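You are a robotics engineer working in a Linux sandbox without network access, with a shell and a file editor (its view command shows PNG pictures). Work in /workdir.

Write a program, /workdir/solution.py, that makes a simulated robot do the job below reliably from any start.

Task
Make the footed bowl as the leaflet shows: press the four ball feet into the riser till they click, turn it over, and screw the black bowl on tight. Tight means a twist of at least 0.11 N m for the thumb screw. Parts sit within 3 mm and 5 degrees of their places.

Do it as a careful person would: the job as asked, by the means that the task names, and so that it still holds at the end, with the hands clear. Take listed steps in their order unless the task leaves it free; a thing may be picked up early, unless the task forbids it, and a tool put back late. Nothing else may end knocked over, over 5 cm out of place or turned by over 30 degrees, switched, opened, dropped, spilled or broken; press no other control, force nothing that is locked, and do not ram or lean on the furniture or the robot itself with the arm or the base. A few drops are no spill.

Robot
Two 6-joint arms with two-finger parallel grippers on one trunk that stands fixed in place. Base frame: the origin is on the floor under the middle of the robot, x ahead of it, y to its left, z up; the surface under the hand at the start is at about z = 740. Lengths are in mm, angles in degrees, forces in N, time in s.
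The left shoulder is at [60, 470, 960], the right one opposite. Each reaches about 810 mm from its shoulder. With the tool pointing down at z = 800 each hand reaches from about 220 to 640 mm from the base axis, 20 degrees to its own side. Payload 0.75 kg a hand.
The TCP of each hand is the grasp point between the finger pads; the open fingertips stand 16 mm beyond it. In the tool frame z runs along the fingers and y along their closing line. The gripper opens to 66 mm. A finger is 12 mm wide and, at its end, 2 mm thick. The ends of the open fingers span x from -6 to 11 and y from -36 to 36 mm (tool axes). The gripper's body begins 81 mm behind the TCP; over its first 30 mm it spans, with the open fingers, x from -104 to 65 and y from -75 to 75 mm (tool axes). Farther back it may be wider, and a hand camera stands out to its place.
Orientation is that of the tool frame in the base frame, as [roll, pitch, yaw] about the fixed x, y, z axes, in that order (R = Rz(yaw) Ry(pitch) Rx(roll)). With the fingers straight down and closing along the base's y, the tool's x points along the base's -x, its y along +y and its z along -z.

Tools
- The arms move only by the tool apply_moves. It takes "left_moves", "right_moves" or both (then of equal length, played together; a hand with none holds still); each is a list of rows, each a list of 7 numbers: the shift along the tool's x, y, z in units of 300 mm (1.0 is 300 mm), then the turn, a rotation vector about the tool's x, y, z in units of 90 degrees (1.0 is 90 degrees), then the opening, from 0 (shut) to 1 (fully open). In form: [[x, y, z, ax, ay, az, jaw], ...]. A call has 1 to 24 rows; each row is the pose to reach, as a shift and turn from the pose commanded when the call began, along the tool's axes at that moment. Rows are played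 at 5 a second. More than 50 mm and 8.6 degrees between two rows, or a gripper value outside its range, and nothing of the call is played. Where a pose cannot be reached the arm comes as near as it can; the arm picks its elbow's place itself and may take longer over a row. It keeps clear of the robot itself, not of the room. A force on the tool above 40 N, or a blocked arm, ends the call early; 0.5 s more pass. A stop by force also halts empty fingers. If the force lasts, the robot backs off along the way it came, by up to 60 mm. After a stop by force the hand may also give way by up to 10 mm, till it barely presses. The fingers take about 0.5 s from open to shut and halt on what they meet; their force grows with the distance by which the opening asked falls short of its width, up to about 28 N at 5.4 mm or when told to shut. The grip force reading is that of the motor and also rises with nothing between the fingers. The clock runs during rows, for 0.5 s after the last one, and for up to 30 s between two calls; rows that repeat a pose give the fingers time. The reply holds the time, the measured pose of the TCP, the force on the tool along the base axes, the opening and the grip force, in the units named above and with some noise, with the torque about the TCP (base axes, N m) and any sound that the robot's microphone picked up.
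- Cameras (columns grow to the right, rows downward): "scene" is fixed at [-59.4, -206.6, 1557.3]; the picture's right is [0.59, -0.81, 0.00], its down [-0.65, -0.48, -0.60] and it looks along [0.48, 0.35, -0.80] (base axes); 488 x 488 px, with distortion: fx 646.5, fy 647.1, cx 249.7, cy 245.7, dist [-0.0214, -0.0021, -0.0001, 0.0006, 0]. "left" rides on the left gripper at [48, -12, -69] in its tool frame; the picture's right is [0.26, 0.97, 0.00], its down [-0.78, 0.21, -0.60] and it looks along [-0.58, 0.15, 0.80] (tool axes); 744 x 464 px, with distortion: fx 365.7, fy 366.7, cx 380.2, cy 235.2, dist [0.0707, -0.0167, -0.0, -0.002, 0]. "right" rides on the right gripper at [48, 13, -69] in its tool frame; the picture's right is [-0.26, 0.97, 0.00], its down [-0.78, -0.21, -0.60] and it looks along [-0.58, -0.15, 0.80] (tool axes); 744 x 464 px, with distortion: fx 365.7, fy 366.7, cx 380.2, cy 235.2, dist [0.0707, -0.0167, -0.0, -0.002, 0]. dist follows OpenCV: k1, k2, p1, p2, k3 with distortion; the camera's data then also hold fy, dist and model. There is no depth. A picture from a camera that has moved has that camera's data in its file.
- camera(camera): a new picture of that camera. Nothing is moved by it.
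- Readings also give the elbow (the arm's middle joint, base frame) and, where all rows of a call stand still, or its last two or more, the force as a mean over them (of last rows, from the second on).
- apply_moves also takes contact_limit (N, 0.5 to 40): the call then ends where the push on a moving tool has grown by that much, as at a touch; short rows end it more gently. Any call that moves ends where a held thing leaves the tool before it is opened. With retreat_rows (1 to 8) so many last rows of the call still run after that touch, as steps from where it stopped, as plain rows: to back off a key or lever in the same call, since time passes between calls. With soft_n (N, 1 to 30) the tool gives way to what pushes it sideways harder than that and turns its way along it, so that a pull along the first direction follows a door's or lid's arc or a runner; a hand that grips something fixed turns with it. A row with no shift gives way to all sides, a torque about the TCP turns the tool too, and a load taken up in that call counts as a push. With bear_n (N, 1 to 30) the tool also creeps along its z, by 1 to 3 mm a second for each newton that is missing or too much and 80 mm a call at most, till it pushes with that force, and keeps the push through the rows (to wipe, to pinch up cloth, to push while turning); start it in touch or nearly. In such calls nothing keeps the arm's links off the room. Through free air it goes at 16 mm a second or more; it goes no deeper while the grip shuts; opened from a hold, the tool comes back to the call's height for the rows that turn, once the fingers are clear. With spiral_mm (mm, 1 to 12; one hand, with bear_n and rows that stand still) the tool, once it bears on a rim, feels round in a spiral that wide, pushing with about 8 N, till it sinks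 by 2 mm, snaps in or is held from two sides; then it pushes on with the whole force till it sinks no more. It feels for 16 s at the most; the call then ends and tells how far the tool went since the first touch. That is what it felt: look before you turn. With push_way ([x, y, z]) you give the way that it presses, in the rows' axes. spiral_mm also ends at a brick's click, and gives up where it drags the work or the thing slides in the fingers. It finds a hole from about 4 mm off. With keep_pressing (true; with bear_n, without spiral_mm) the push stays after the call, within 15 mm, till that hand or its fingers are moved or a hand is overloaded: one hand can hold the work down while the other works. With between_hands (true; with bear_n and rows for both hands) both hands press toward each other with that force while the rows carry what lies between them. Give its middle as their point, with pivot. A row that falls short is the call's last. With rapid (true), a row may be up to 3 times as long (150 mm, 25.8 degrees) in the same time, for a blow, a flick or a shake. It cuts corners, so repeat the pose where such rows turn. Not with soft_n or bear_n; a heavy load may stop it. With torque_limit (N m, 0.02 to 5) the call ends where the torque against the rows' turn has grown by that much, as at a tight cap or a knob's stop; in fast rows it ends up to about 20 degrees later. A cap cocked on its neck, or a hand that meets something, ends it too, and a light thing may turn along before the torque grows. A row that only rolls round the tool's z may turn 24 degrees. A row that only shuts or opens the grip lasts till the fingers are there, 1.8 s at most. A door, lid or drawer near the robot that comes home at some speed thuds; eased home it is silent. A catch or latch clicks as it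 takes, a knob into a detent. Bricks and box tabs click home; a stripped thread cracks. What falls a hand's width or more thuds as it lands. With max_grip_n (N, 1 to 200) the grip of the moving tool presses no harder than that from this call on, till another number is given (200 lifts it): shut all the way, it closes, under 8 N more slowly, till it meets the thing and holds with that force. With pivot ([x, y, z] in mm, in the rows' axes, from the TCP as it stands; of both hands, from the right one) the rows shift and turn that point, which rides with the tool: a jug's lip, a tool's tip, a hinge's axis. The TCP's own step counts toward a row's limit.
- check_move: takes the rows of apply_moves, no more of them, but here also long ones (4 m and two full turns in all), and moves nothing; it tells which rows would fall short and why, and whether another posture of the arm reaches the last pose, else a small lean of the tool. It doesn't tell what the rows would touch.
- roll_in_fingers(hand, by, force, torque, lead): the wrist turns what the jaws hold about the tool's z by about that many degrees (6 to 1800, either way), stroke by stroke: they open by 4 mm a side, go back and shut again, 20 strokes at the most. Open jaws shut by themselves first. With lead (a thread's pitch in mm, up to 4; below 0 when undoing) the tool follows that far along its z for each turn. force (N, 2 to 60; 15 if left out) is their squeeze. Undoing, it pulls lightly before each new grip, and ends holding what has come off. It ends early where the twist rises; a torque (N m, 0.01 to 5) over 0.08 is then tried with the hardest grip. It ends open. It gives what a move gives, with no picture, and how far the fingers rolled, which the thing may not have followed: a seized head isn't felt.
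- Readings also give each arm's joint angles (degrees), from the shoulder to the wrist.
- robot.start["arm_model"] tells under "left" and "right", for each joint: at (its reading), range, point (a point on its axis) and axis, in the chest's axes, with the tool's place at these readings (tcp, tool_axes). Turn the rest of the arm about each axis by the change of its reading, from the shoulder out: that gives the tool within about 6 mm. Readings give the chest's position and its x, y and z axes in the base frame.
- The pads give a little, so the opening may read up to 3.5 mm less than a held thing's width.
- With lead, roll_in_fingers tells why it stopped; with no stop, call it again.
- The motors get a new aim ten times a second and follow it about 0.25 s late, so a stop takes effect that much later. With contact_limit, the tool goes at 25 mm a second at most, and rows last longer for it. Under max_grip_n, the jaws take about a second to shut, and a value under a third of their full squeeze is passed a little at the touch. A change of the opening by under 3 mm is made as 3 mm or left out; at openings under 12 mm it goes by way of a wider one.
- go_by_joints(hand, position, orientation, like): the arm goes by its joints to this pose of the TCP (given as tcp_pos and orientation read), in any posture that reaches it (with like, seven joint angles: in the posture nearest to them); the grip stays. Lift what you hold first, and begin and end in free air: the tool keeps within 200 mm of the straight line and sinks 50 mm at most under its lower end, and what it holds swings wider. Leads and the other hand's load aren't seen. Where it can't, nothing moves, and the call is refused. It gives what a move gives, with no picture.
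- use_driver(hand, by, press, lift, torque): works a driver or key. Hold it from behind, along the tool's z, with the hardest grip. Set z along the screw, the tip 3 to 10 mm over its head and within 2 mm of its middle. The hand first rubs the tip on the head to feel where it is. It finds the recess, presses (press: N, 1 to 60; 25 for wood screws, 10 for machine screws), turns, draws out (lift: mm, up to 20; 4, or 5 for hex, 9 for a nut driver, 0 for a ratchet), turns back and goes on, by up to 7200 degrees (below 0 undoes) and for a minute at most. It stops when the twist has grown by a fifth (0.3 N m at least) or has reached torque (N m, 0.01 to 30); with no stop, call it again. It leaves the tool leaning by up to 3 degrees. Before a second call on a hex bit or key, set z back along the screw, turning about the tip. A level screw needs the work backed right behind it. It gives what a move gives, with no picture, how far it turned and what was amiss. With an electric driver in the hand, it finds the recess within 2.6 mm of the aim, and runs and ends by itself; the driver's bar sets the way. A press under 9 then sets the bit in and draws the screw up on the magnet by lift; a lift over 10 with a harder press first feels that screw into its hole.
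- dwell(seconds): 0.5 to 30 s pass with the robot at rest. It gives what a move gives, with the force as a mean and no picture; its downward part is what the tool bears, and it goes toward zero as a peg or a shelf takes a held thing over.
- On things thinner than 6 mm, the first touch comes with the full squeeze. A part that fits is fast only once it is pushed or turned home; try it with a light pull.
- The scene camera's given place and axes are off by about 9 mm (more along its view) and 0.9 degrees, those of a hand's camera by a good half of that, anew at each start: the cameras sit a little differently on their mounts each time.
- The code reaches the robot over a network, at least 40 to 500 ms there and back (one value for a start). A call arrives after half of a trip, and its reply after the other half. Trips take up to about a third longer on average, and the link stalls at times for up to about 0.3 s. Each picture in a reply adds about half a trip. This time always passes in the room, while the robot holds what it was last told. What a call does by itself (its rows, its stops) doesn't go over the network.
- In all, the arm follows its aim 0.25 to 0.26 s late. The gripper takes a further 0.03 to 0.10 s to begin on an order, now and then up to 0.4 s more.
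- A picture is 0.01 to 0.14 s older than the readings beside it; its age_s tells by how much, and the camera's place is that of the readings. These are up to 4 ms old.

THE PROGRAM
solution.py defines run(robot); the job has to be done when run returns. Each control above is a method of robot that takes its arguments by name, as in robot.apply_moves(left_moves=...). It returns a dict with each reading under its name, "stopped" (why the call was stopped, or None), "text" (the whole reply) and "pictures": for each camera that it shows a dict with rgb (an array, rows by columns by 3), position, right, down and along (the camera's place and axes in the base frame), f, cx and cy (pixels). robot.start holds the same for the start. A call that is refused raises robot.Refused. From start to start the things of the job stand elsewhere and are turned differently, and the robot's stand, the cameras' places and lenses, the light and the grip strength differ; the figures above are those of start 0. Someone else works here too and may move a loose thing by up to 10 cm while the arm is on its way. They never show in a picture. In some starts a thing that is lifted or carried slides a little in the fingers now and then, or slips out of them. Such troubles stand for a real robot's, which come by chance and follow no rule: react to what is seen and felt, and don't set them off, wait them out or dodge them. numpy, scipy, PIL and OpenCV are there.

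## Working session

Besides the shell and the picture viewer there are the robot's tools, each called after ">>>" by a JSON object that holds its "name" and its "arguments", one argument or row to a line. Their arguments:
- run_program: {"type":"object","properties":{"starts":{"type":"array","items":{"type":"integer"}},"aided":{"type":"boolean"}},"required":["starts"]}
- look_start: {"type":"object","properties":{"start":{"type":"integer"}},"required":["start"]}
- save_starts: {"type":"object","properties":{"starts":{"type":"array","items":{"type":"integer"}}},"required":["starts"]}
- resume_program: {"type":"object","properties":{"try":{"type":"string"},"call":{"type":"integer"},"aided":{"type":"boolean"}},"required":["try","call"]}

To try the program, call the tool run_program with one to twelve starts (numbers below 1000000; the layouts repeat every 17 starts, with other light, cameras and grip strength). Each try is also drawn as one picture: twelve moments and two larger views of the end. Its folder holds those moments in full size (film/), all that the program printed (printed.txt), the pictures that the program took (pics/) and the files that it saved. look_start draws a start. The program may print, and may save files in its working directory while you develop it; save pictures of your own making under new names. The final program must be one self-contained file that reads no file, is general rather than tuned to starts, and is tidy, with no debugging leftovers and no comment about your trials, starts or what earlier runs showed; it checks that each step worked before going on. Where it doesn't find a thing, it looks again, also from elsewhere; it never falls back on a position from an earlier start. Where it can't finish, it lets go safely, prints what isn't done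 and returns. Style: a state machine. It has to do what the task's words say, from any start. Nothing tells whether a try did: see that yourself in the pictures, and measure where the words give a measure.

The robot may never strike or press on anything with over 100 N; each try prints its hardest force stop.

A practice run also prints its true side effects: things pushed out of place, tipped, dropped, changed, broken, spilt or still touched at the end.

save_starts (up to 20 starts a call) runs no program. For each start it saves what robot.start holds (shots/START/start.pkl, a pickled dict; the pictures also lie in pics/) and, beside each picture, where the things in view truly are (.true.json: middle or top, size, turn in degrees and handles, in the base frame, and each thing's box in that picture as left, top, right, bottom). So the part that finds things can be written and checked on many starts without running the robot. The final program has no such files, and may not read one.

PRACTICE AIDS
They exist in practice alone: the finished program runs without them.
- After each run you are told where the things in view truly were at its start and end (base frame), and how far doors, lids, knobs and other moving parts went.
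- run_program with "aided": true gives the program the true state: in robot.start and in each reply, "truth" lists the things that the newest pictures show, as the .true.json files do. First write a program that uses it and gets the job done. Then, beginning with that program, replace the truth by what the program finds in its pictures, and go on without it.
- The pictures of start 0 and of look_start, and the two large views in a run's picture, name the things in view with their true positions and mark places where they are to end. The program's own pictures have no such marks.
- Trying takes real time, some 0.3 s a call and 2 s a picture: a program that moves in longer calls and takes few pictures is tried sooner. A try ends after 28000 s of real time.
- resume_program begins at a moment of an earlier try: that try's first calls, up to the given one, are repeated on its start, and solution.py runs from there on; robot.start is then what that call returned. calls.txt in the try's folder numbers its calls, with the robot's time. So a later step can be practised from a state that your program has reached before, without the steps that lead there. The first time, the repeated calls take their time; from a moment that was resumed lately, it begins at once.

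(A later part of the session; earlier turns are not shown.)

```bash
cd /workdir; cat parts/40_arm.py parts/50_room.py
```

```text
# ---------------------------------------------------------------------- arms

class Calibration:
    """A Kalman filter for the errors between an arm's readings and its true pose."""

    JOINTS, TILT, MOUNT, AIM = slice(0, 5), slice(5, 7), slice(7, 10), slice(10, 13)
    HEADING, ORIGIN, LIFT, LOCAL = 13, slice(14, 16), 16, slice(17, 23)
    LOCAL_SIZE = np.array([0.6, 0.6, 0.6, 0.12, 0.12, 0.12])

    def __init__(self, side, mount, aim):
        self.side, self.mount, self.aim = side, mount, aim
        self.x = np.zeros(23)
        self.spread = np.diag(np.r_[0.7, 0.7, 3, 3, 3, 0.5, 0.5, 5, 5, 5, 0.5, 0.5, 0.5,
                                    3, 30, 30, 3, self.LOCAL_SIZE] ** 2)
        self.grid_fits = 0
        self.finger_fits = 0
        self.settled = False
        self.border = -180.0
        self.last = None

    def frame(self, x):
        """The rotation and shift from the arm's own frame to that of the mat's grid."""
        root, pivot, back = SHOULDER[self.side], np.array([400.0, 0, 0]), rot_z(-x[self.HEADING])
        rotation = back @ turn([*x[self.TILT], 0])
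        return rotation, pivot + back @ (root - pivot) - rotation @ root + [*-x[self.ORIGIN], x[self.LIFT]]

    def tool(self, q, x=None):
        """The true TCP and tool axes at these joint readings."""
        x = self.x if x is None else x
        tcp, axes = linkage(self.side, q + np.r_[0, x[self.JOINTS]])[:2]
        (rotation, shift), local = self.frame(x), x[self.LOCAL]
        return rotation @ tcp + shift + local[:3], turn(local[3:]) @ rotation @ axes

    def camera(self, q, x=None):
        x = self.x if x is None else x
        tcp, axes = self.tool(q, x)
        axes = axes @ turn(x[self.AIM])
        return tcp + axes @ (self.mount + x[self.MOUNT]), axes @ self.aim

    def postures(self, tcp, axes):
        """The joint readings within the joints' ranges at which the tool truly has this pose."""
        (rotation, shift), local = self.frame(self.x), self.x[self.LOCAL]
        found = postures(self.side, rotation.T @ (tcp - shift - local[:3]), rotation.T @ turn(local[3:]).T @ axes)
        found = [q - np.r_[0, self.x[self.JOINTS]] for q in found]
        return [q for q in found if np.all(q > JOINT_LOW) and np.all(q < JOINT_HIGH)]

    def learn(self, slopes, change, left):
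        """Take in that quantities with these slopes changed so, and have this covariance left."""
        before = slopes @ self.spread @ slopes.T
        gain = self.spread @ slopes.T @ np.linalg.inv(before)
        self.x = self.x + gain @ change
        self.spread = self.spread - gain @ (before - left) @ gain.T

    def fade(self, q):
        """Errors that belong to one posture fade as the arm leaves it."""
        keep = np.ones(len(self.x))
        keep[self.LOCAL] = 0.9 * np.exp(-length(q - (q if self.last is None else self.last)) / 40)
        self.x = self.x * keep
        self.spread = self.spread * np.outer(keep, keep)
        self.spread[self.LOCAL, self.LOCAL] += np.diag((1 - keep[self.LOCAL] ** 2) * self.LOCAL_SIZE ** 2)
        self.last = q

    def loosen(self):
        """Allow that the mat has slid a little."""
        self.spread[self.ORIGIN, self.ORIGIN] += 3.0 ** 2 * np.eye(2)
        self.spread[self.HEADING, self.HEADING] += 0.7 ** 2

    def see_fingers(self, view, q, width):
        view.pos, view.axes = self.camera(q)
        tcp, axes = self.tool(q)
        shift = fit_fingertips(view, tcp, axes, width)
        if shift is None:
            return
        slopes = np.eye(len(self.x))[self.MOUNT]
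        before = slopes @ self.spread @ slopes.T
        if shift @ np.linalg.solve(before + np.eye(3), shift) < 25:
            left = np.linalg.inv(np.linalg.inv(before) + np.eye(3) / 0.6 ** 2)
            self.learn(slopes, left @ shift / 0.6 ** 2, left)
            self.finger_fits += 1

    def see_grid(self, view, q):
        view.pos, view.axes = self.camera(q)
        lines = grid_lines(view, self.border)
        if lines is None or (self.grid_fits == 0 and len(lines[0]) < 600):
            return False
        if self.grid_fits == 0:
            self.x[self.HEADING] += grid_heading(view, lines)
        pos, axes = self.camera(q)
        slopes = np.zeros((6, len(self.x)))
        for k, step in enumerate(0.05 * np.eye(len(self.x))):
            p, r = self.camera(q, self.x + step)
            slopes[:, k] = np.r_[p - pos, turn_of(r @ axes.T)] / 0.05
        if not self.settled:
            self.spread[self.ORIGIN, self.ORIGIN] += 30.0 ** 2 * np.eye(2)
        fit = fit_grid(lines, pos - MAT_Z * UP, axes, slopes @ self.spread @ slopes.T)
        if fit is None:
            return False
        self.learn(slopes, *fit)
        for _ in range(2):
            p, r = self.camera(q)
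            rest = np.r_[pos + fit[0][:3] - p, turn_of(turn(fit[0][3:]) @ axes @ r.T)]
            self.learn(slopes, rest, slopes @ self.spread @ slopes.T)
        self.grid_fits += 1
        return True


class Arm:
    """One arm: its readings, its camera, and moves that allow for sag and friction."""

    HEAVY_POINT = np.array([-6.0, 0, -123])
    SAG = np.array([0, 2.89, 1.45, 11.1, 6.2, 108])               # degrees for each metre of its lever
    STIFFNESS = np.array([1.35, 4.6, 4.0, 1.15, 1.6, 0.5])        # N m for each degree
    FRICTION = np.array([0.35, -0.05, 0.31, 0.08, 0.1, 0.33])     # degrees
    LOAD_FRICTION = np.array([0, 0.54, 0.2, 0, 0, 0])

    def __init__(self, robot, side, readings):
        self.robot, self.side, self.readings = robot, side, readings
        view = View(robot.start["pictures"][side])
        tcp, axes = self.read_pose()
        self.cal = Calibration(side, axes.T @ (view.pos - tcp), axes.T @ view.axes)
        self.aimed = self.q - self.sag(self.q)
        self.goal, self.way = self.q, np.zeros(6)
        self.opening = min(self.width, FULL_OPEN)
        self.astray, self.clicked = False, False
        free = np.pad(~finger_mask(view, tcp, axes, FULL_OPEN), 1).astype(np.uint8)
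        self.blank, self.window = view, cv2.distanceTransform(free, cv2.DIST_L2, 3)[1:-1, 1:-1]

    def reading(self, name):
        return np.array(self.readings[self.side + "_" + name], float)

    def read_pose(self):
        roll, pitch, yaw = self.reading("orientation")
        return self.reading("tcp_pos"), rot_z(yaw) @ rot_y(pitch) @ rot_x(roll)

    @property
    def q(self):
        return joints_at(self.side, *self.read_pose(), np.delete(self.reading("joint angles"), 2))

    @property
    def width(self):
        return float(self.reading("width"))

    def pose(self):
        return self.cal.tool(self.q)

    def look(self):
        """A picture from the hand camera, with the camera's true pose."""
        view = View(self.robot.camera(camera=self.side)["pictures"][self.side])
        axes = view.axes @ self.cal.aim.T
        q = joints_at(self.side, view.pos - axes @ self.cal.mount, axes, self.q)
        if self.cal.finger_fits < 4 and self.width > 60:
            self.cal.see_fingers(view, q, self.width)
        view.q, (view.pos, view.axes) = q, self.cal.camera(q)
        view.fingers = finger_mask(view, *self.cal.tool(q), self.width)
        self.place(view)
        return view

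    def place(self, view):
        """Give a picture its camera's true pose, learning from the grid in it."""
        self.cal.fade(view.q)
        view.on_grid = self.cal.see_grid(view, view.q)
        view.pos, view.axes = self.cal.camera(view.q)
        view.tool = self.cal.tool(view.q)

    def would_show(self, q, points):
        """Which points a picture from a posture would show well."""
        view = self.blank
        view.pos, view.axes = self.cal.camera(q)
        return (sample(self.window, view.project(points)) > 20) & (length(points - view.pos) < 1.5 * (view.pos[2] - MAT_Z))

    def slopes(self, q, point):
        """How a point of the tool shifts, in the arm's own frame, for a degree of each joint."""
        j = jacobian(self.side, q)
        return j[:3] + np.radians(np.cross(j[3:].T, linkage(self.side, q)[1] @ point)).T

    def sag(self, q):
        """How far the joints come to rest beyond their command, friction aside."""
        return -np.degrees(self.slopes(q, self.HEAVY_POINT)[2]) / 1000 * self.SAG

    def command_for(self, q, push=0.0, point=np.zeros(3)):
        """The command that brings the joints to q, each moving its present way, while a point presses down."""
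        lag = self.sag(q) + push * np.degrees(self.slopes(q, point)[2]) / 1000 / self.STIFFNESS
        friction = np.maximum(self.FRICTION + self.LOAD_FRICTION * np.abs(lag), 0.08)
        return q - lag + self.way * friction

    def send(self, commands, **options):
        """Play joint commands as rows of tool poses."""
        tcp, axes = linkage(self.side, self.aimed)[:2]
        rows = []
        for command in commands:
            p, r = linkage(self.side, command)[:2]
            rows.append([*(axes.T @ (p - tcp) / 300), *(turn_of(axes.T @ r) / 90), self.opening / FULL_OPEN])
        reply = self.robot.apply_moves(**{self.side + "_moves": np.array(rows).tolist()}, **options)
        self.aimed = commands[-1]
        self.take(reply)

    def take(self, reply):
        self.readings.update(reply)
        self.clicked |= any(line.startswith("heard") and ("snap" in line or "click" in line)
                            for line in reply["text"].splitlines())
        if reply["stopped"]:
            self.astray = True
            raise Setback(reply["stopped"])

    def follow(self, path, pace=30.0, push=0.0):
        """Move through joint angles at `pace` mm a row, easing out at the end, pressing down with `push`."""
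        path = np.vstack([self.q, path])
        steps = np.diff(path, axis=0)
        moves = [jacobian(self.side, q) @ step for q, step in zip(path, steps)]
        cost = [max(length(m[:3]) / pace, length(m[3:]) / min(6.0, pace / 3), np.abs(s).max() / 12, 1e-6)
                for m, s in zip(moves, steps)]
        marks = np.r_[0, np.cumsum(cost)]
        tail = np.array([0.9, 0.35, 0.1, 0.0])
        body = np.linspace(marks[-1], 0.9, max(int(np.ceil(marks[-1] - 0.9)), 0) + 1)[1:-1]
        commands, last = [], path[0]
        for left in np.r_[body, tail[tail < 0.8 * marks[-1]]]:
            q = np.array([np.interp(marks[-1] - left, marks, joint) for joint in path.T])
            moving = np.abs(q - last) > 0.04
            self.way = np.where(moving, np.sign(q - last), self.way)
            last = np.where(moving, q, last)
            commands.append(self.command_for(q, push))
        self.goal = last
        commands = self.spaced(commands + commands[-1:])
        for k in range(0, len(commands), 24):
            self.send(commands[k:k + 24])

    def glide(self, tcp, axes, pace=15.0):
        """Move the tool straight to a pose."""
        self.follow(self.line_to((tcp, axes)), pace)

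    def shift(self, by, pace=15.0):
        tcp, axes = self.pose()
        self.glide(tcp + by, axes, pace)

    def line_to(self, *poses):
        path = line_path(self, self.q, *poses)
        if path is None:
            raise Setback("a pose is out of the arm's reach")
        return path

    def where(self, point):
        """The place of a point that is given in the tool's frame."""
        tcp, axes = self.pose()
        return tcp + axes @ point

    def step(self, q, push=0.0, point=np.zeros(3), rows=1):
        """A small move toward joint angles; only joints with some way to go change their way."""
        self.way = np.where(np.abs(q - self.goal) > 0.03, np.sign(q - self.goal), self.way)
        self.goal = np.where(np.abs(q - self.goal) > 0.03, q, self.goal)
        command = self.command_for(q, push, point)
        self.send(self.spaced([(self.aimed + command) / 2] + [command] * rows))

    def twist(self, by, pace=20.0, rest=0):
        """Turn the last joint alone, clockwise about the way the fingers point."""
        change = np.r_[np.zeros(5), HANDED[self.side] * by]
        parts = int(abs(by) / pace) + 1
        self.send([self.aimed + change * min(k + 1, parts) / parts for k in range(parts + rest)])
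        self.goal, self.way[5] = self.goal + change, np.sign(change[5])

    def wrist_shift(self, q, point, shift):
        """The turn of the two light wrist joints that shifts a point of the tool sideways."""
        j = (self.cal.frame(self.cal.x)[0] @ self.slopes(q, point))[:2, 3:5]
        return np.r_[0, 0, 0, np.linalg.solve(j.T @ j + 0.1 * np.eye(2), j.T @ shift[:2]), 0]

    def spaced(self, commands):
        """The commands with more put between any two that are too far apart for a row."""
        out, last = [], self.aimed
        for command in commands:
            (p, r), (p0, r0) = linkage(self.side, command)[:2], linkage(self.side, last)[:2]
            parts = int(max(length(p - p0) / 45, length(turn_of(r @ r0.T)) / 8)) + 1
            out += [last + (command - last) * (k + 1) / parts for k in range(parts)]
            last = command
        return out

    def resync(self):
        """Make the commanded pose known again after a call that moved it by itself."""
        self.way = np.zeros(6)
        command = self.command_for(self.q)
        tcp, axes = linkage(self.side, command)[:2]
        orientation = Rotation.from_matrix(axes).as_euler("xyz", degrees=True)
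        self.take(self.robot.go_by_joints(hand=self.side, position=tcp.tolist(), orientation=orientation.tolist(),
                                          like=np.insert(command, 2, 0).tolist()))
        self.aimed, self.astray = command, False

    def grip(self, opening, rows=2, **options):
        self.opening = opening
        self.send([self.aimed] * rows, **options)


# ---------------------------------------------------------------------- room

FINGER_BALLS = np.array([[1, 1, 13.5, 2.5], [6.5, 1, 13.5, 2.5], [-2, 2.5, 3, 3.5], [7, 2.5, 3, 3.5],
                         [-7, 5, -10, 5], [10, 5, -10, 5], [-12, 9, -25, 8], [14, 9, -25, 8], [1, 14, -25, 8],
                         [-14, 14, -45, 12], [16, 14, -45, 12], [-14, 14, -60, 12], [16, 14, -60, 12]])
BODY_BALLS = np.array([[x, y, -81, 13] for x in (-19, 19) for y in np.linspace(-64, 64, 7)]
                      + [[54, y, z, 9] for y in (-17, 0, 17) for z in (-75, -90)]
                      + [[x, y, z, 10] for x in (-107, -88, -69) for y in (-19, 0, 19) for z in (-99, -121)]
                      + [[0, 0, z, 42] for z in (-125, -160, -200)])


class Room:
    """What stands on the table, for keeping clear of it."""

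    CELL, CORNER, SHAPE = 2.5, np.array([100.0, -520.0]), (260, 470)
    MAT_WIDTH, LEAFLET_LEAN, LEAFLET_TOP, CLUTTER_TOP = 535.0, 36.0, 1020.0, 768.0
    STAND_FRONT, STAND_TOP, OUTSIDE_TOP = 190.0, 840.0, 810.0

    def __init__(self):
        rows, cols = np.indices(self.SHAPE)
        self.cells = np.dstack([self.CORNER[0] + self.CELL * rows, self.CORNER[1] + self.CELL * cols,
                                np.full(self.SHAPE, MAT_Z)])
        self.bare, self.shown = np.zeros(self.SHAPE, bool), np.zeros(self.SHAPE, bool)
        self.mat_near, self.mat_middle, self.leaflet_foot = 200.0, 150.0, 540.0
        self.to_clutter = np.zeros(self.SHAPE)
        self.things = {}

    def cells_in(self, views):
        """The cells that some pictures show, and those of them that one shows as bare mat."""
        shown, bare = np.zeros(self.SHAPE, bool), np.zeros(self.SHAPE, bool)
        for view in views:
            pixels = view.project(self.cells)
            here = view.shows(pixels) & (length(self.cells - view.pos) < 2.2 * (view.pos[2] - MAT_Z))
            shown |= here
            bare |= here & (sample(mat_mask(view).astype(np.float32), pixels) > 0.5)
        return shown, bare

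    def take_in(self, views):
        shown, bare = self.cells_in(views)
        self.shown |= shown
        self.bare |= bare
        self.update()

    def offset_of(self, views):
        """The shift by whole squares of the grid that lays the edges in these pictures on those seen before."""
        def edges(shown, bare):
            inner = ndimage.binary_erosion(shown, iterations=4)
            return np.array(np.gradient(ndimage.gaussian_filter(bare.astype(float), 1.2))) * inner

        old, new = edges(self.shown, self.bare), edges(*self.cells_in(views))

        def match(squares):
            moved = np.roll(new, np.multiply(squares, round(GRID_PITCH / self.CELL)), (1, 2))
            return np.prod(np.maximum(np.sum(old * moved, (1, 2)), 1))

        print("match", sorted((-int(match((i, j))), i, j) for i in range(-4, 5) for j in range(-4, 5))[:3])  #dev
        second, best = sorted(((i, j) for i in range(-4, 5) for j in range(-4, 5)), key=match)[-2:]
        return GRID_PITCH * np.array(best) if match(best) > 1.6 * match(second) else None

    def find_mat(self):
        """Place the mat, and the leaflet that stands on it, by the largest patch of cells seen bare."""
        patches = ndimage.label(self.bare)[0]
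        mat = patches == np.bincount(patches.ravel(), self.bare.ravel()).argmax()
        xs, ys = self.cells[:, 0, 0], self.cells[0, :, 1]
        window = np.ones(round(self.MAT_WIDTH / self.CELL))
        middle = ys[np.convolve(np.minimum(mat.sum(0), 40), window, "same").argmax()]
        wide = xs[mat[:, np.abs(ys - middle) < 180].sum(1) > 30]
        if not 100 < len(wide) < 200:
            raise Setback("the mat was not made out")
        self.mat_near, self.mat_middle, self.leaflet_foot = wide[0], middle, wide[-1] + self.CELL
        self.update()

    def update(self):
        clutter = (self.inside_mat(self.cells) > 8) & ~ndimage.binary_closing(self.bare)
        self.to_clutter = ndimage.distance_transform_edt(~clutter) * self.CELL

    def clear_round(self, point, radius):
        self.bare |= span(self.cells, point) < radius
        self.update()

    def inside_mat(self, points):
        """How far points lie inside the mat's near and side edges."""
        return np.minimum(points[..., 0] - self.mat_near, self.MAT_WIDTH / 2 - np.abs(points[..., 1] - self.mat_middle))

    def to_leaflet(self, points):
        x, y, z = np.moveaxis(points, -1, 0)
        lean = np.radians(self.LEAFLET_LEAN)
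        face = (self.leaflet_foot - x) * np.cos(lean) + (z - MAT_Z) * np.sin(lean)
        return np.maximum.reduce([face, np.abs(y - self.mat_middle) - 220, z - self.LEAFLET_TOP])

    def hides(self, eye, point):
        """Whether the leaflet stands between an eye and a point."""
        return self.to_leaflet(np.linspace(eye, point, 12)).min() < 0

    def within_work(self, points):
        near = np.minimum(*(span(points, shoulder) for shoulder in SHOULDER.values()))
        return ((points[..., 0] > self.STAND_FRONT) & (np.abs(points[..., 1]) < 520) & (near < 700)
                & (self.to_leaflet(points) > 5))

    def floor(self, point):
        """The height of what a small thing at this place rests on."""
        if "riser" in self.things and span(point, self.things["riser"][0]) < RISER_R:
            return self.things["riser"][2]
        return MAT_Z if self.inside_mat(point) > -6 else TABLE_Z

    def to_things(self, points, skip=()):
        """The distance of points from everything that stands on the table."""
        index = np.clip(((points[..., :2] - self.CORNER) / self.CELL).round().astype(int), 0, np.array(self.SHAPE) - 1)
        z = points[..., 2]
        gaps = [self.to_leaflet(points) - 6,
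                np.maximum(self.MAT_WIDTH / 2 + 150 - np.abs(points[..., 1] - self.mat_middle), z - self.OUTSIDE_TOP),
                np.maximum(self.to_clutter[index[..., 0], index[..., 1]] - 2, z - self.CLUTTER_TOP)]
        for name, (centre, radius, top) in self.things.items():
            if name not in skip:
                gaps.append(np.maximum(span(points, centre) - radius, z - top))
        return np.minimum.reduce(gaps)

    def gap(self, arm, q, opening=None, skip=(), load=None):
        """The least distance of the hand, and of balls that stand for its load, from the room."""
        tcp, axes = arm.cal.tool(q)
        finger = FINGER_BALLS + [0, (arm.width if opening is None else opening) / 2, 0, 0]
        balls = np.vstack([finger, finger * [1, -1, 1, 1], BODY_BALLS] + ([] if load is None else [load]))
        points = tcp + balls[:, :3] @ axes.T
        floor = points[:, 2] - np.where(self.inside_mat(points) > -5, MAT_Z, TABLE_Z)
        floor += np.where(balls[:, 3] < 4, 2 * (floor - balls[:, 3]), 0)     # fingertips may work close to it
        rotation, shift = arm.cal.frame(arm.cal.x)
        stand = np.maximum((points - shift) @ rotation[:, 0] - self.STAND_FRONT, points[:, 2] - self.STAND_TOP)
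        return (np.minimum.reduce([self.to_things(points, skip), floor, stand]) - balls[:, 3]).min()


def strain(q):
    """A cost for postures near a joint's limit, the stretched arm or the straight wrist."""
    margin = np.minimum(q - JOINT_LOW, JOINT_HIGH - q)
    return np.sum(np.maximum(1 - margin / 15, 0) ** 2) * 4 + 6 * max(1 - abs(q[4]) / 25, 0) ** 2


def line_path(arm, start, *poses):
    """Joint angles along straight ways from a posture through (TCP, axes) poses, or None."""
    path = [start]
    for tcp, axes in poses:
        p, r = arm.cal.tool(path[-1])
        twist = turn_of(axes @ r.T)
        parts = int(max(length(tcp - p) / 12, length(twist) / 4)) + 1
        for share in np.arange(1, parts + 1) / parts:
            options = arm.cal.postures(p + share * (tcp - p), turn(share * twist) @ r)
            q = min(options, key=lambda o: np.abs(o - path[-1]).max(), default=None)
            if q is None or np.abs(q - path[-1]).max() > 30:
                return None
            path.append(q)
    return path[1:]


def free_path(room, arm, start, goal, **hand):
    """A way through joint space from one posture to another that keeps clear of the room, or None."""
    def raised(q, up):
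        tcp, axes = arm.cal.tool(q)
        return [q] + (up and line_path(arm, q, (tcp + up * UP, axes)) or [])

    ends = room.gap(arm, start, **hand), room.gap(arm, goal, **hand)
    best, widest = None, min(*ends, 8.0) - 2
    for up, rise, fold in ((0, 0, 0), (0, 8, 0), (0, 16, 4), (50, 0, 0), (0, 25, 10), (50, 16, 4), (0, 35, 15),
                           (110, 0, 0), (110, 16, 4), (50, 35, 15), (0, 50, 20), (110, 50, 20)):
        out, back = raised(start, up), raised(goal, up)[::-1]
        lifted = np.clip(np.array([out[-1], back[0]]) + [0, -rise, fold, 0, 0, 0], JOINT_LOW + 1, JOINT_HIGH - 1)
        corners = [*out, *lifted, *back]
        path = np.vstack([np.linspace(a, b, int(np.abs((b - a) * [1, 1, 1, 0.5, 0.5, 0.5]).max() / 1.5) + 2)[1:]
                          for a, b in zip(corners, corners[1:])])
        excused = np.minimum(*(gap - 2 + 1.5 * np.abs(path - q).max(1) for gap, q in zip(ends, (start, goal))))
        gaps = np.array([room.gap(arm, q, **hand) for q in path])
        narrowest = gaps[gaps < excused].min(initial=35.0)
        if narrowest > widest:
            best, widest = list(path), narrowest
        if widest >= 35:
            break
    return best


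@dataclass
class Reach:
    """The tool's axes at a piece of work, and the posture from which the way in to it is free."""
    cost: float
    axes: np.ndarray
    standoff: np.ndarray
    gap: float


def best_reach(room, arm, point, grip_at, choices, rise=0.0, back=0.0, margin=8.0, **hand):
    """The best of (tool axes, cost) choices for bringing a point of the tool to a place, or None.

    The way in comes along the tool's z for `back` mm, then straight down for `rise` mm.
    """
    now, options = arm.q, []
    for axes, cost in choices:
        tcp = point - axes @ grip_at
        options += [(cost + strain(q) + np.abs(q - now).max() / 400, q, tcp, axes)
                    for q in arm.cal.postures(tcp, axes)]
    best = None
    for cost, q, tcp, axes in sorted(options, key=lambda o: o[0]):
        if best and cost >= best.cost:
            break
        gap = room.gap(arm, q, **hand)
        cost += 3 * max(1 - gap / margin, 0) ** 2
        if gap < 0 or (best and cost >= best.cost):
            continue
        way_out = line_path(arm, q, (tcp + rise * UP, axes), (tcp + rise * UP - back * axes[:, 2], axes))
        if way_out and min(room.gap(arm, w, **hand) for w in way_out) > min(gap, 5) - 1:
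            cost += strain(way_out[-1]) / 2
            if not best or cost < best.cost:
                best = Reach(cost, axes, way_out[-1], gap)
    return best
```

```bash
cd /workdir; sed -n 1,400p parts/60_job.py
```

```text
# ------------------------------------------------------------------- the job

BALL_GRIP = np.array([4.0, 0.0, 9.0])           # where a ball sits between the fingers
WALL_GRIP = np.array([4.0, 0.0, 7.0])           # where the fingers hold the bowl's wall
WALL_SPOT, WALL_SLOPE = np.array([65.0, 0.0, -9.0]), 13.0       # that spot from the rim's middle; the wall's slope
HEAD_GRIP = np.array([3.0, 0.0, 7.0])           # where the middle of the screw's head sits
SIGHT_GAP = np.array([13.0, 0.0, 16.0])         # the camera sees best past this point between the fingertips
LEVEL_GRIPS = [(tool_axes(heading, lean, roll), lean) for heading in range(0, 360, 15)
               for lean in (0, 12, 24, 36, 45) for roll in (0, 180) if lean or not roll]
FIRST_LOOKS = [(380, 130, 1000, 0, -10), (300, 100, 990, -10, -12), (400, 200, 960, -80, 10),
               (450, 150, 990, 0, 0), (400, 150, 960, 70, 0), (330, 60, 940, -45, 15)]

# The held ball's way while the riser is tipped over its rim, and the open fingers' way out from under it:
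# distance ahead of the riser's new place, height over the mat, lean of the hand.
TIP_ONTO_RIM = [(64, 120, 55), (62, 97, 57)]
TIP_OVER = [(46, 91, 58), (28, 84, 59)]
TIP_DOWN = [(5, 76, 60), (-28, 50, 65)]
SLIP_OUT = [(-62, 30, 60), (-82, 36, 56), (-100, 80, 45)]
RISER_PARTS = ["riser"] + [("fitted", k) for k in range(4)]


class State(Enum):
    SURVEY = auto()
    CHECK_RISER = auto()
    TAKE_FOOT = auto()
    LAY_FOOT = auto()
    FIT_FOOT = auto()
    TURN_OVER = auto()
    CHECK_TOP = auto()
    TAKE_BOWL = auto()
    SET_BOWL = auto()
    CHECK_BOWL = auto()
    TAKE_SCREW = auto()
    SET_SCREW = auto()
    TIGHTEN = auto()
    RECOVER = auto()
    DONE = auto()


@dataclass
class Hold:
    """What a hand holds: its middle and its pointing way in the tool's frame, and balls that bound it."""
    arm: Arm
    name: str
    centre: np.ndarray
    way: np.ndarray
    load: np.ndarray


class Job:
    """The state machine: each state is the method of its name, and returns the next state."""

    def __init__(self, robot):
        readings = dict(robot.start)
        self.robot, self.room = robot, Room()
        self.left, self.right = Arm(robot, "left", readings), Arm(robot, "right", readings)
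        self.parked = set()
        self.held = None
        self.surveys = 0
        self.feet, self.mishaps = [], []
        self.riser, self.heading, self.filled = None, 0.0, np.zeros(4, bool)
        self.turned = False

    # ---- moving and looking

    def travel(self, arm, goal, pace=40.0, **hand):
        """Bring an arm to a posture through free air, with the other arm out of the way."""
        self.park(self.right if arm is self.left else self.left)
        self.parked.discard(arm.side)
        self.move(arm, goal, pace, **hand)

    def move(self, arm, goal, pace, **hand):
        if self.held and self.held.arm is arm:
            hand["load"] = self.held.load
        path = free_path(self.room, arm, arm.q, goal, **hand)
        if path is None:
            raise Setback("no free way for the %s arm" % arm.side)
        arm.follow(path, pace)

    def park(self, arm):
        if arm.side not in self.parked:
            self.move(arm, self.lookout(arm, 380, 470, 1040, 0, 0), 40.0)
            self.parked.add(arm.side)

    @staticmethod
    def lookout(arm, x, y, z, heading, lean):
        """The posture for a pose given as the left arm's, mirrored for the right one, or None."""
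        s = -HANDED[arm.side]
        options = postures(arm.side, np.array([x, s * y, z], float), tool_axes(s * heading, lean))
        return min((q for q in options if strain(q) < 2), key=lambda q: abs(q[3]), default=None)

    def look_at(self, arm, point, distance, unlike=None):
        """A picture of a place from that far off; if an earlier one is given, from another side."""
        sight = unit(SIGHT_GAP - arm.cal.mount)
        choices = [(axes, angle_between(axes @ sight, -UP) / 40 + lean / 60) for axes, lean in LEVEL_GRIPS if lean < 40]
        if unlike:
            choices = [(axes, cost + max(35 - angle_between(axes @ sight, point - unlike.pos), 0) / 5)
                       for axes, cost in choices]
        reach = best_reach(self.room, arm, point, arm.cal.mount + distance * sight, choices,
                           margin=20, opening=FULL_OPEN)
        if reach is None:
            raise Setback("no place to look from")
        arm.opening = FULL_OPEN
        self.travel(arm, reach.standoff, opening=FULL_OPEN)
        view = arm.look()
        self.room.take_in([view])
        self.notice_bowl(view)
        return view

    def notice_bowl(self, view):
        """Keep track of the bowl, in case it has been moved."""
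        if "bowl" in self.room.things:
            old = self.room.things["bowl"][0]
            places = level_grid(old, 120, 8.0)
            rim, score = find_bowl([view], places[self.room.to_leaflet(places) > 40])
            if score > 0.45 and span(rim, old) > 20:
                print("bowl moved", old, rim, score)  #dev
                self.note_bowl(rim)

    def note_bowl(self, rim):
        tilted = self.room.inside_mat(rim) < 25
        self.room.things["bowl"] = (rim, BOWL_R + 5, rim[2] + (20 if tilted else 2))

    def note_riser(self, top):
        self.riser = top
        self.room.clear_round(top, RISER_R + 6)
        self.room.things["riser"] = (top, RISER_R, top[2])
        for k, socket in enumerate(socket_places(top, self.heading)):
            self.room.things.pop(("fitted", k), None)
            if self.filled[k] and not self.turned:
                self.room.things["fitted", k] = (socket, BALL_R, socket[2] + SEATED + BALL_R)

    def note_feet(self, feet):
        self.feet = feet
        for k in range(12):
            self.room.things.pop(("foot", k), None)
        for k, centre in enumerate(feet[:12]):
            self.room.things["foot", k] = (centre, BALL_R + 1, centre[2] + BALL_R)

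    # ---- finding everything

    def survey(self):
        """Look over the whole table with both hands and place everything on it."""
        room, views = self.room, []
        wanted = np.full(room.SHAPE, 2.0)
        for arm in (self.left, self.right):
            own = self.sweep(arm, wanted)
            if not arm.cal.settled:
                self.settle(arm, own)
            views += own
        room.shown, room.bare = room.cells_in(views)
        room.find_mat()
        places = room.cells[::2, ::2].reshape(-1, 3)
        places = places[room.within_work(places)]
        top, score = find_riser(views, places[room.inside_mat(places) > 20] + RISER_H * UP)
        print("riser", top, score)  #dev
        if score < 0.4:
            raise Setback("the riser was not seen")
        rim, score = find_bowl(views, places[::2] + BOWL_H * UP)
        print("bowl", rim, score)  #dev
        if score > 0.4:
            self.note_bowl(rim)
        self.note_riser(top)
        gold = [p for p in gold_things(views, room) if span(p, top) > RISER_R + 5]
        print("gold", *gold)  #dev
        self.note_feet([p for p in gold if p[2] < SCREW_TOP - HEAD_H])
        for head in [p for p in gold if p[2] > SCREW_TOP - HEAD_H][:1]:
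            room.things["screw"] = (at_height(head, SCREW_TOP), HEAD_R + 2, SCREW_TOP)
        self.surveys += 1
        return State.CHECK_RISER

    def sweep(self, arm, wanted):
        """Pictures from above, each chosen to show the most of what is still wanted on the arm's side."""
        arm.opening, views = FULL_OPEN, []
        for pose in [] if arm.cal.settled else FIRST_LOOKS:
            self.travel(arm, self.lookout(arm, *pose))
            views.append(arm.look())
        if not views:
            self.travel(arm, self.lookout(arm, *FIRST_LOOKS[self.surveys % len(FIRST_LOOKS)]))
            views.append(arm.look())
        cells, wanted = self.room.cells[::8, ::8], wanted[::8, ::8]
        work = self.room.within_work(cells - [60, 0, 0] * np.array(not self.left.cal.settled))
        work &= (span(cells, SHOULDER[arm.side]) < 640) & (cells[..., 0] > 220) & (np.abs(cells[..., 1]) < 440)
        clear = cv2.distanceTransform(np.pad(~views[0].fingers, 1).astype(np.uint8), cv2.DIST_L2, 3)[1:-1, 1:-1]

        def covered(q):
            view = copy.copy(views[0])
            view.pos, view.axes = arm.cal.camera(q)
            return (sample(clear, view.project(cells)) > 20) & (length(cells - view.pos) < 1.5 * (view.pos[2] - MAT_Z))

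        for view in views:
            wanted -= covered(view.q)
        slip = 27 * (self.surveys % 3)
        options = [self.lookout(arm, x + slip, y + slip, 990, heading, lean) for x in (270, 350, 430)
                   for y in range(20, 480, 90) for heading in range(-90, 91, 45) for lean in (-15, 0, 15)]
        options = [(q, covered(q)) for q in options if q is not None and self.room.gap(arm, q) > 40]
        for _ in range(8):
            need = np.maximum(wanted, 0) ** 2 * work
            q, seen = max(options, key=lambda o: np.sum(need * o[1]) / (1 + np.abs(o[0] - arm.q).max() / 500)
                          * min(length(arm.cal.camera(o[0])[0] - view.pos) / 60 for view in views).clip(0, 1))
            if np.sum(need * seen) < 25:
                break
            self.travel(arm, q)
            views.append(arm.look())
            wanted -= seen
        print(arm.side, len(views), "views", sum(v.on_grid for v in views), "on grid", arm.cal.finger_fits, "unseen", np.sum((wanted > 1) * work), np.sum((wanted > 0) * work))  #dev
        return views

    def settle(self, arm, views):
        """Fix an arm's frame to the mat's grid, the right arm's to the same square as the left's."""
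        for view in views:
            arm.place(view)
        if sum(view.on_grid for view in views) < 3:
            raise Setback("the mat's grid was not made out")
        arm.cal.settled = True
        for view in views:
            view.pos, view.axes = arm.cal.camera(view.q)
        if arm is self.right:
            arm.cal.x[arm.cal.ORIGIN] -= self.room.offset_of(views)
        for view in views:
            arm.place(view)
        self.room.take_in(views)
        self.room.find_mat()

    # ---- the feet

    def check_riser(self):
        """Measure the riser and see which of its sockets are filled."""
        view = self.look_at(self.left, self.riser, 225)
        top = fit_riser(view, self.riser)
        if top is None:
            raise Setback("the riser is not where it was")
        bore = fit_hole(view, top, BORE_R)
        top = top if bore is None else bore
        heading = socket_heading(view, top)
        if heading is None:
            raise Setback("the riser's sockets were not made out")
        self.heading = heading
        self.filled = np.array([has_ball(view, socket + SEATED * UP) for socket in socket_places(top, heading)])
        self.note_riser(top)
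        print("riser", top, heading, self.filled, bore is not None)  #dev
        return State.TURN_OVER if self.filled.all() else State.TAKE_FOOT

    def fitting_grasp(self, centre, way, skip=()):
        """The left hand's grasp of a lying foot from behind, with which it can be fitted at once, or None."""
        tilt = angle_between(way, -UP)
        choices = [(tool_axes(bearing(way), lean, 180), (tilt - lean - 45) / 8)
                   for lean in range(24, 41, 2) if 40 < tilt - lean < 57]
        reach = best_reach(self.room, self.left, centre, BALL_GRIP, choices, back=55, opening=40, skip=skip)
        return reach if reach and reach.gap > 2 and reach.cost < 5 else None

    def carrying_grasp(self, centre, way, skip):
        """The arm and the best grasp by which to lay a foot anew."""
        choices = [(axes, lean / 40 + 3 * (way @ axes[:, 1]) ** 2 + max(angle_between(way, axes[:, 2]) - 125, 0) / 8)
                   for axes, lean in LEVEL_GRIPS if abs(way @ axes[:, 1]) < 0.65]
        options = [(arm, best_reach(self.room, arm, centre, BALL_GRIP, choices, back=55, opening=40, skip=skip))
                   for arm in (self.left, self.right)]
        options = [(arm, reach) for arm, reach in options if reach]
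        if not options:
            raise Setback("a foot lies where no hand can take it")
        return min(options, key=lambda o: o[1].cost + 0.7 * (o[0] is self.right))

    def sight_foot(self, view, guess):
        """The middle of the lying foot that a picture shows near a place."""
        spots = [view.on_level(pixel, guess[2]) for pixel, _ in gold_spots(view)]
        spot = min(spots, key=lambda p: span(p, guess), default=None)
        centre = None if spot is None or span(spot, guess) > 18 else fit_ball(view, spot)
        if centre is None:
            raise Setback("a foot is not where it was")
        return view.on_level(view.project(centre), self.room.floor(centre) + BALL_R)

    def take_foot(self):
        """Pick up the next loose foot, to fit it if it lies well and else to lay it anew."""
        if not self.feet:
            raise Setback("no loose foot was seen")
        index = min(range(len(self.feet)), key=lambda k: span(self.feet[k], SHOULDER["left"])
                    + 500 * sum(span(self.feet[k], place) < 20 for place in self.mishaps))
        centre, name = self.feet[index], ("foot", index)
        self.mishaps.append(centre)
        arm = self.left if span(centre, SHOULDER["left"]) < max(span(centre, SHOULDER["right"]), 620) else self.right
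        sights = []
        for _ in range(2):
            view = self.look_at(arm, centre, 165, unlike=sights[0][0] if sights else None)
            centre = self.sight_foot(view, centre)
            sights.append((view, centre))
        way, score = find_pin(sights, resting_ways())
        self.room.things[name] = (centre, BALL_R + 1, centre[2] + BALL_R)
        self.room.clear_round(centre, BALL_R + 4)
        self.room.clear_round(centre + 17 * way, PIN_R + 5)
        reach = self.fitting_grasp(centre, way, [name]) if centre[2] > MAT_Z + BALL_R - 1 else None
        fitting = reach is not None
        arm, reach = (self.left, reach) if fitting else self.carrying_grasp(centre, way, [name])
        print("foot", centre, "tilt %.0f heading %.0f score %.1f" % (angle_between(way, -UP), bearing(way), score), arm.side, "fit" if fitting else "carry", "lean %.0f gap %.1f cost %.1f" % (angle_between(reach.axes[:, 2], -UP), reach.gap, reach.cost))  #dev
        self.grasp_foot(arm, reach, centre, way, name)
        self.mishaps.pop()
        self.note_feet(self.feet[:index] + self.feet[index + 1:])
        if fitting and self.measure_pin():
            return State.FIT_FOOT
        return State.LAY_FOOT

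    def grasp_foot(self, arm, reach, centre, way, name):
        arm.opening = 40
        self.travel(arm, reach.standoff, opening=40)
        centre = self.sight_foot(arm.look(), centre)
        axes = reach.axes
        arm.glide(centre - axes @ (BALL_GRIP + [0, 0, 18]), axes, 12)
        centre = self.sight_foot(arm.look(), centre)
        self.close_in(arm, axes, BALL_GRIP, centre)
        arm.grip(0, 3)
        if not 20 < arm.width < 25.5:
            raise Setback("the fingers missed the foot")
        view = arm.look()
        tcp, axes = view.tool
        seen = fit_ball(view, centre)
        ball = BALL_GRIP if seen is None else (view.on_level(view.project(seen), centre[2]) - tcp) @ axes
        print("   held at", ball, arm.width, seen is not None)  #dev
        self.held = Hold(arm, "foot", ball, way @ axes, np.array([[*ball, BALL_R], [*(ball + 18 * way @ axes), PIN_R]]))
        arm.shift(50 * UP)

    def close_in(self, arm, axes, point, target):
        """Bring a point of the tool exactly to a place near by."""
        arm.glide(target - axes @ point, axes, 8)
        goal = arm.goal
        for _ in range(2):
            miss = target - arm.where(point)
            if length(miss) < 1.2:
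                break
            tcp, now = arm.pose()
            goal = goal + 0.8 * (arm.line_to((tcp + miss, now))[-1] - arm.q)
            arm.step(goal)

    def measure_pin(self):
        """See how the held foot's pin points; true if it can be fitted so."""
        held = self.held
        view = held.arm.look()
        tcp, axes = view.tool
        seen = fit_ball(view, tcp + axes @ held.centre)
        if seen is None:
            return False
        ways = np.array([axes @ rot_x(side) @ rot_y(lean) @ UP for lean in range(15, 75, 3) for side in range(-21, 22, 3)])
        way, score = find_pin([(view, seen)], ways)
        held.centre = (view.pos + unit(seen - view.pos) * length(tcp + axes @ held.centre - view.pos) - tcp) @ axes
        held.way = way @ axes
        held.load[1, :3] = held.centre + 18 * held.way
        print("   in hand", held.centre, (seen - tcp) @ axes, "alpha %.1f side %.1f score %.1f" % (angle_between(held.way, UP), np.degrees(np.arcsin(held.way[1])), score))  #dev
        return score > 0.5 and angle_between(held.way, UP) < 61 and abs(held.way[1]) < 0.2

    def lay_foot(self):
        """Lay the held foot on a free part of the mat, its pin pointing away from the left shoulder."""
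        room, held = self.room, self.held
        arm, here = held.arm, held.arm.where(held.centre)
        spots = room.cells[::12, ::12].reshape(-1, 3) + BALL_R * UP
        spots = spots[(room.inside_mat(spots) > 30) & (room.to_things(spots - 20 * UP) > 42) & room.within_work(spots)]
        costs = (span(spots, here) / 300 + np.maximum(span(spots, SHOULDER["left"]) - 560, 0) / 40
                 + np.maximum(span(spots, SHOULDER[arm.side]) - 560, 0) / 50)
        best = None
        for cost, spot in sorted(zip(costs, spots), key=lambda o: o[0])[:25]:
            if best and cost > best[0] - 1:
                break
            ways = [rot_z(bearing(spot - SHOULDER["left"]) + swerve) @ rot_y(100) @ UP for swerve in range(-75, 76, 15)]
            good = [self.fitting_grasp(spot, way) is not None for way in ways]
            ways = [way for k, way in enumerate(ways[1:-1]) if all(good[k:k + 3])]
            choices = [(axes, lean / 60 + min((angle_between(axes @ held.way, way) for way in ways), default=90) / 12)
                       for axes, lean in LEVEL_GRIPS if angle_between(axes @ held.way, -UP) > 70]
            reach = best_reach(room, arm, spot, held.centre, choices, rise=45, opening=36)
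            if reach and (not best or cost + reach.cost < best[0]):
                best = cost + reach.cost, spot, reach
        if best is None:
            raise Setback("no free place for a foot")
        _, spot, reach = best
        print("   lay at", spot, "cost %.1f lean %.0f tilt %.0f heading %.0f" % (best[0], angle_between(reach.axes[:, 2], -UP), angle_between(reach.axes @ held.way, -UP), bearing(reach.axes @ held.way)))  #dev
        self.travel(arm, reach.standoff, 25.0)
        self.notice_bowl(arm.look())
        self.close_in(arm, reach.axes, held.centre, spot + 0.5 * UP)
        self.let_go(36)
        self.note_feet(self.feet + [spot])
        return State.TAKE_FOOT

    def let_go(self, opening, back=45.0):
        """Open the holding hand and draw it back along its fingers."""
        arm, self.held = self.held.arm, None
        arm.grip(opening, 3)
        arm.shift(-back * arm.pose()[1][:, 2])

    def fit_foot(self):
        """Set the held foot's pin into an empty socket and press it till it clicks."""
        room, held = self.room, self.held
        arm, tip = held.arm, held.centre + PIN_END * held.way
        choices = [(rot_z(heading) @ swing(held.way, -UP), 0) for heading in range(0, 360, 10)]
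        options = []
        for k, socket in enumerate(socket_places(self.riser, self.heading)):
            reach = None if self.filled[k] else best_reach(room, arm, socket + SEATED * UP, held.centre, choices,
                                                           rise=25, back=35, opening=32, skip=["riser"])
            if reach:
                options.append((reach.cost - span(socket, SHOULDER[arm.side]) / 20, socket, reach))
        if not options:
            raise Setback("no socket can be reached with this foot")
        _, socket, reach = min(options, key=lambda o: o[0])
        self.travel(arm, reach.standoff, 25.0)
```

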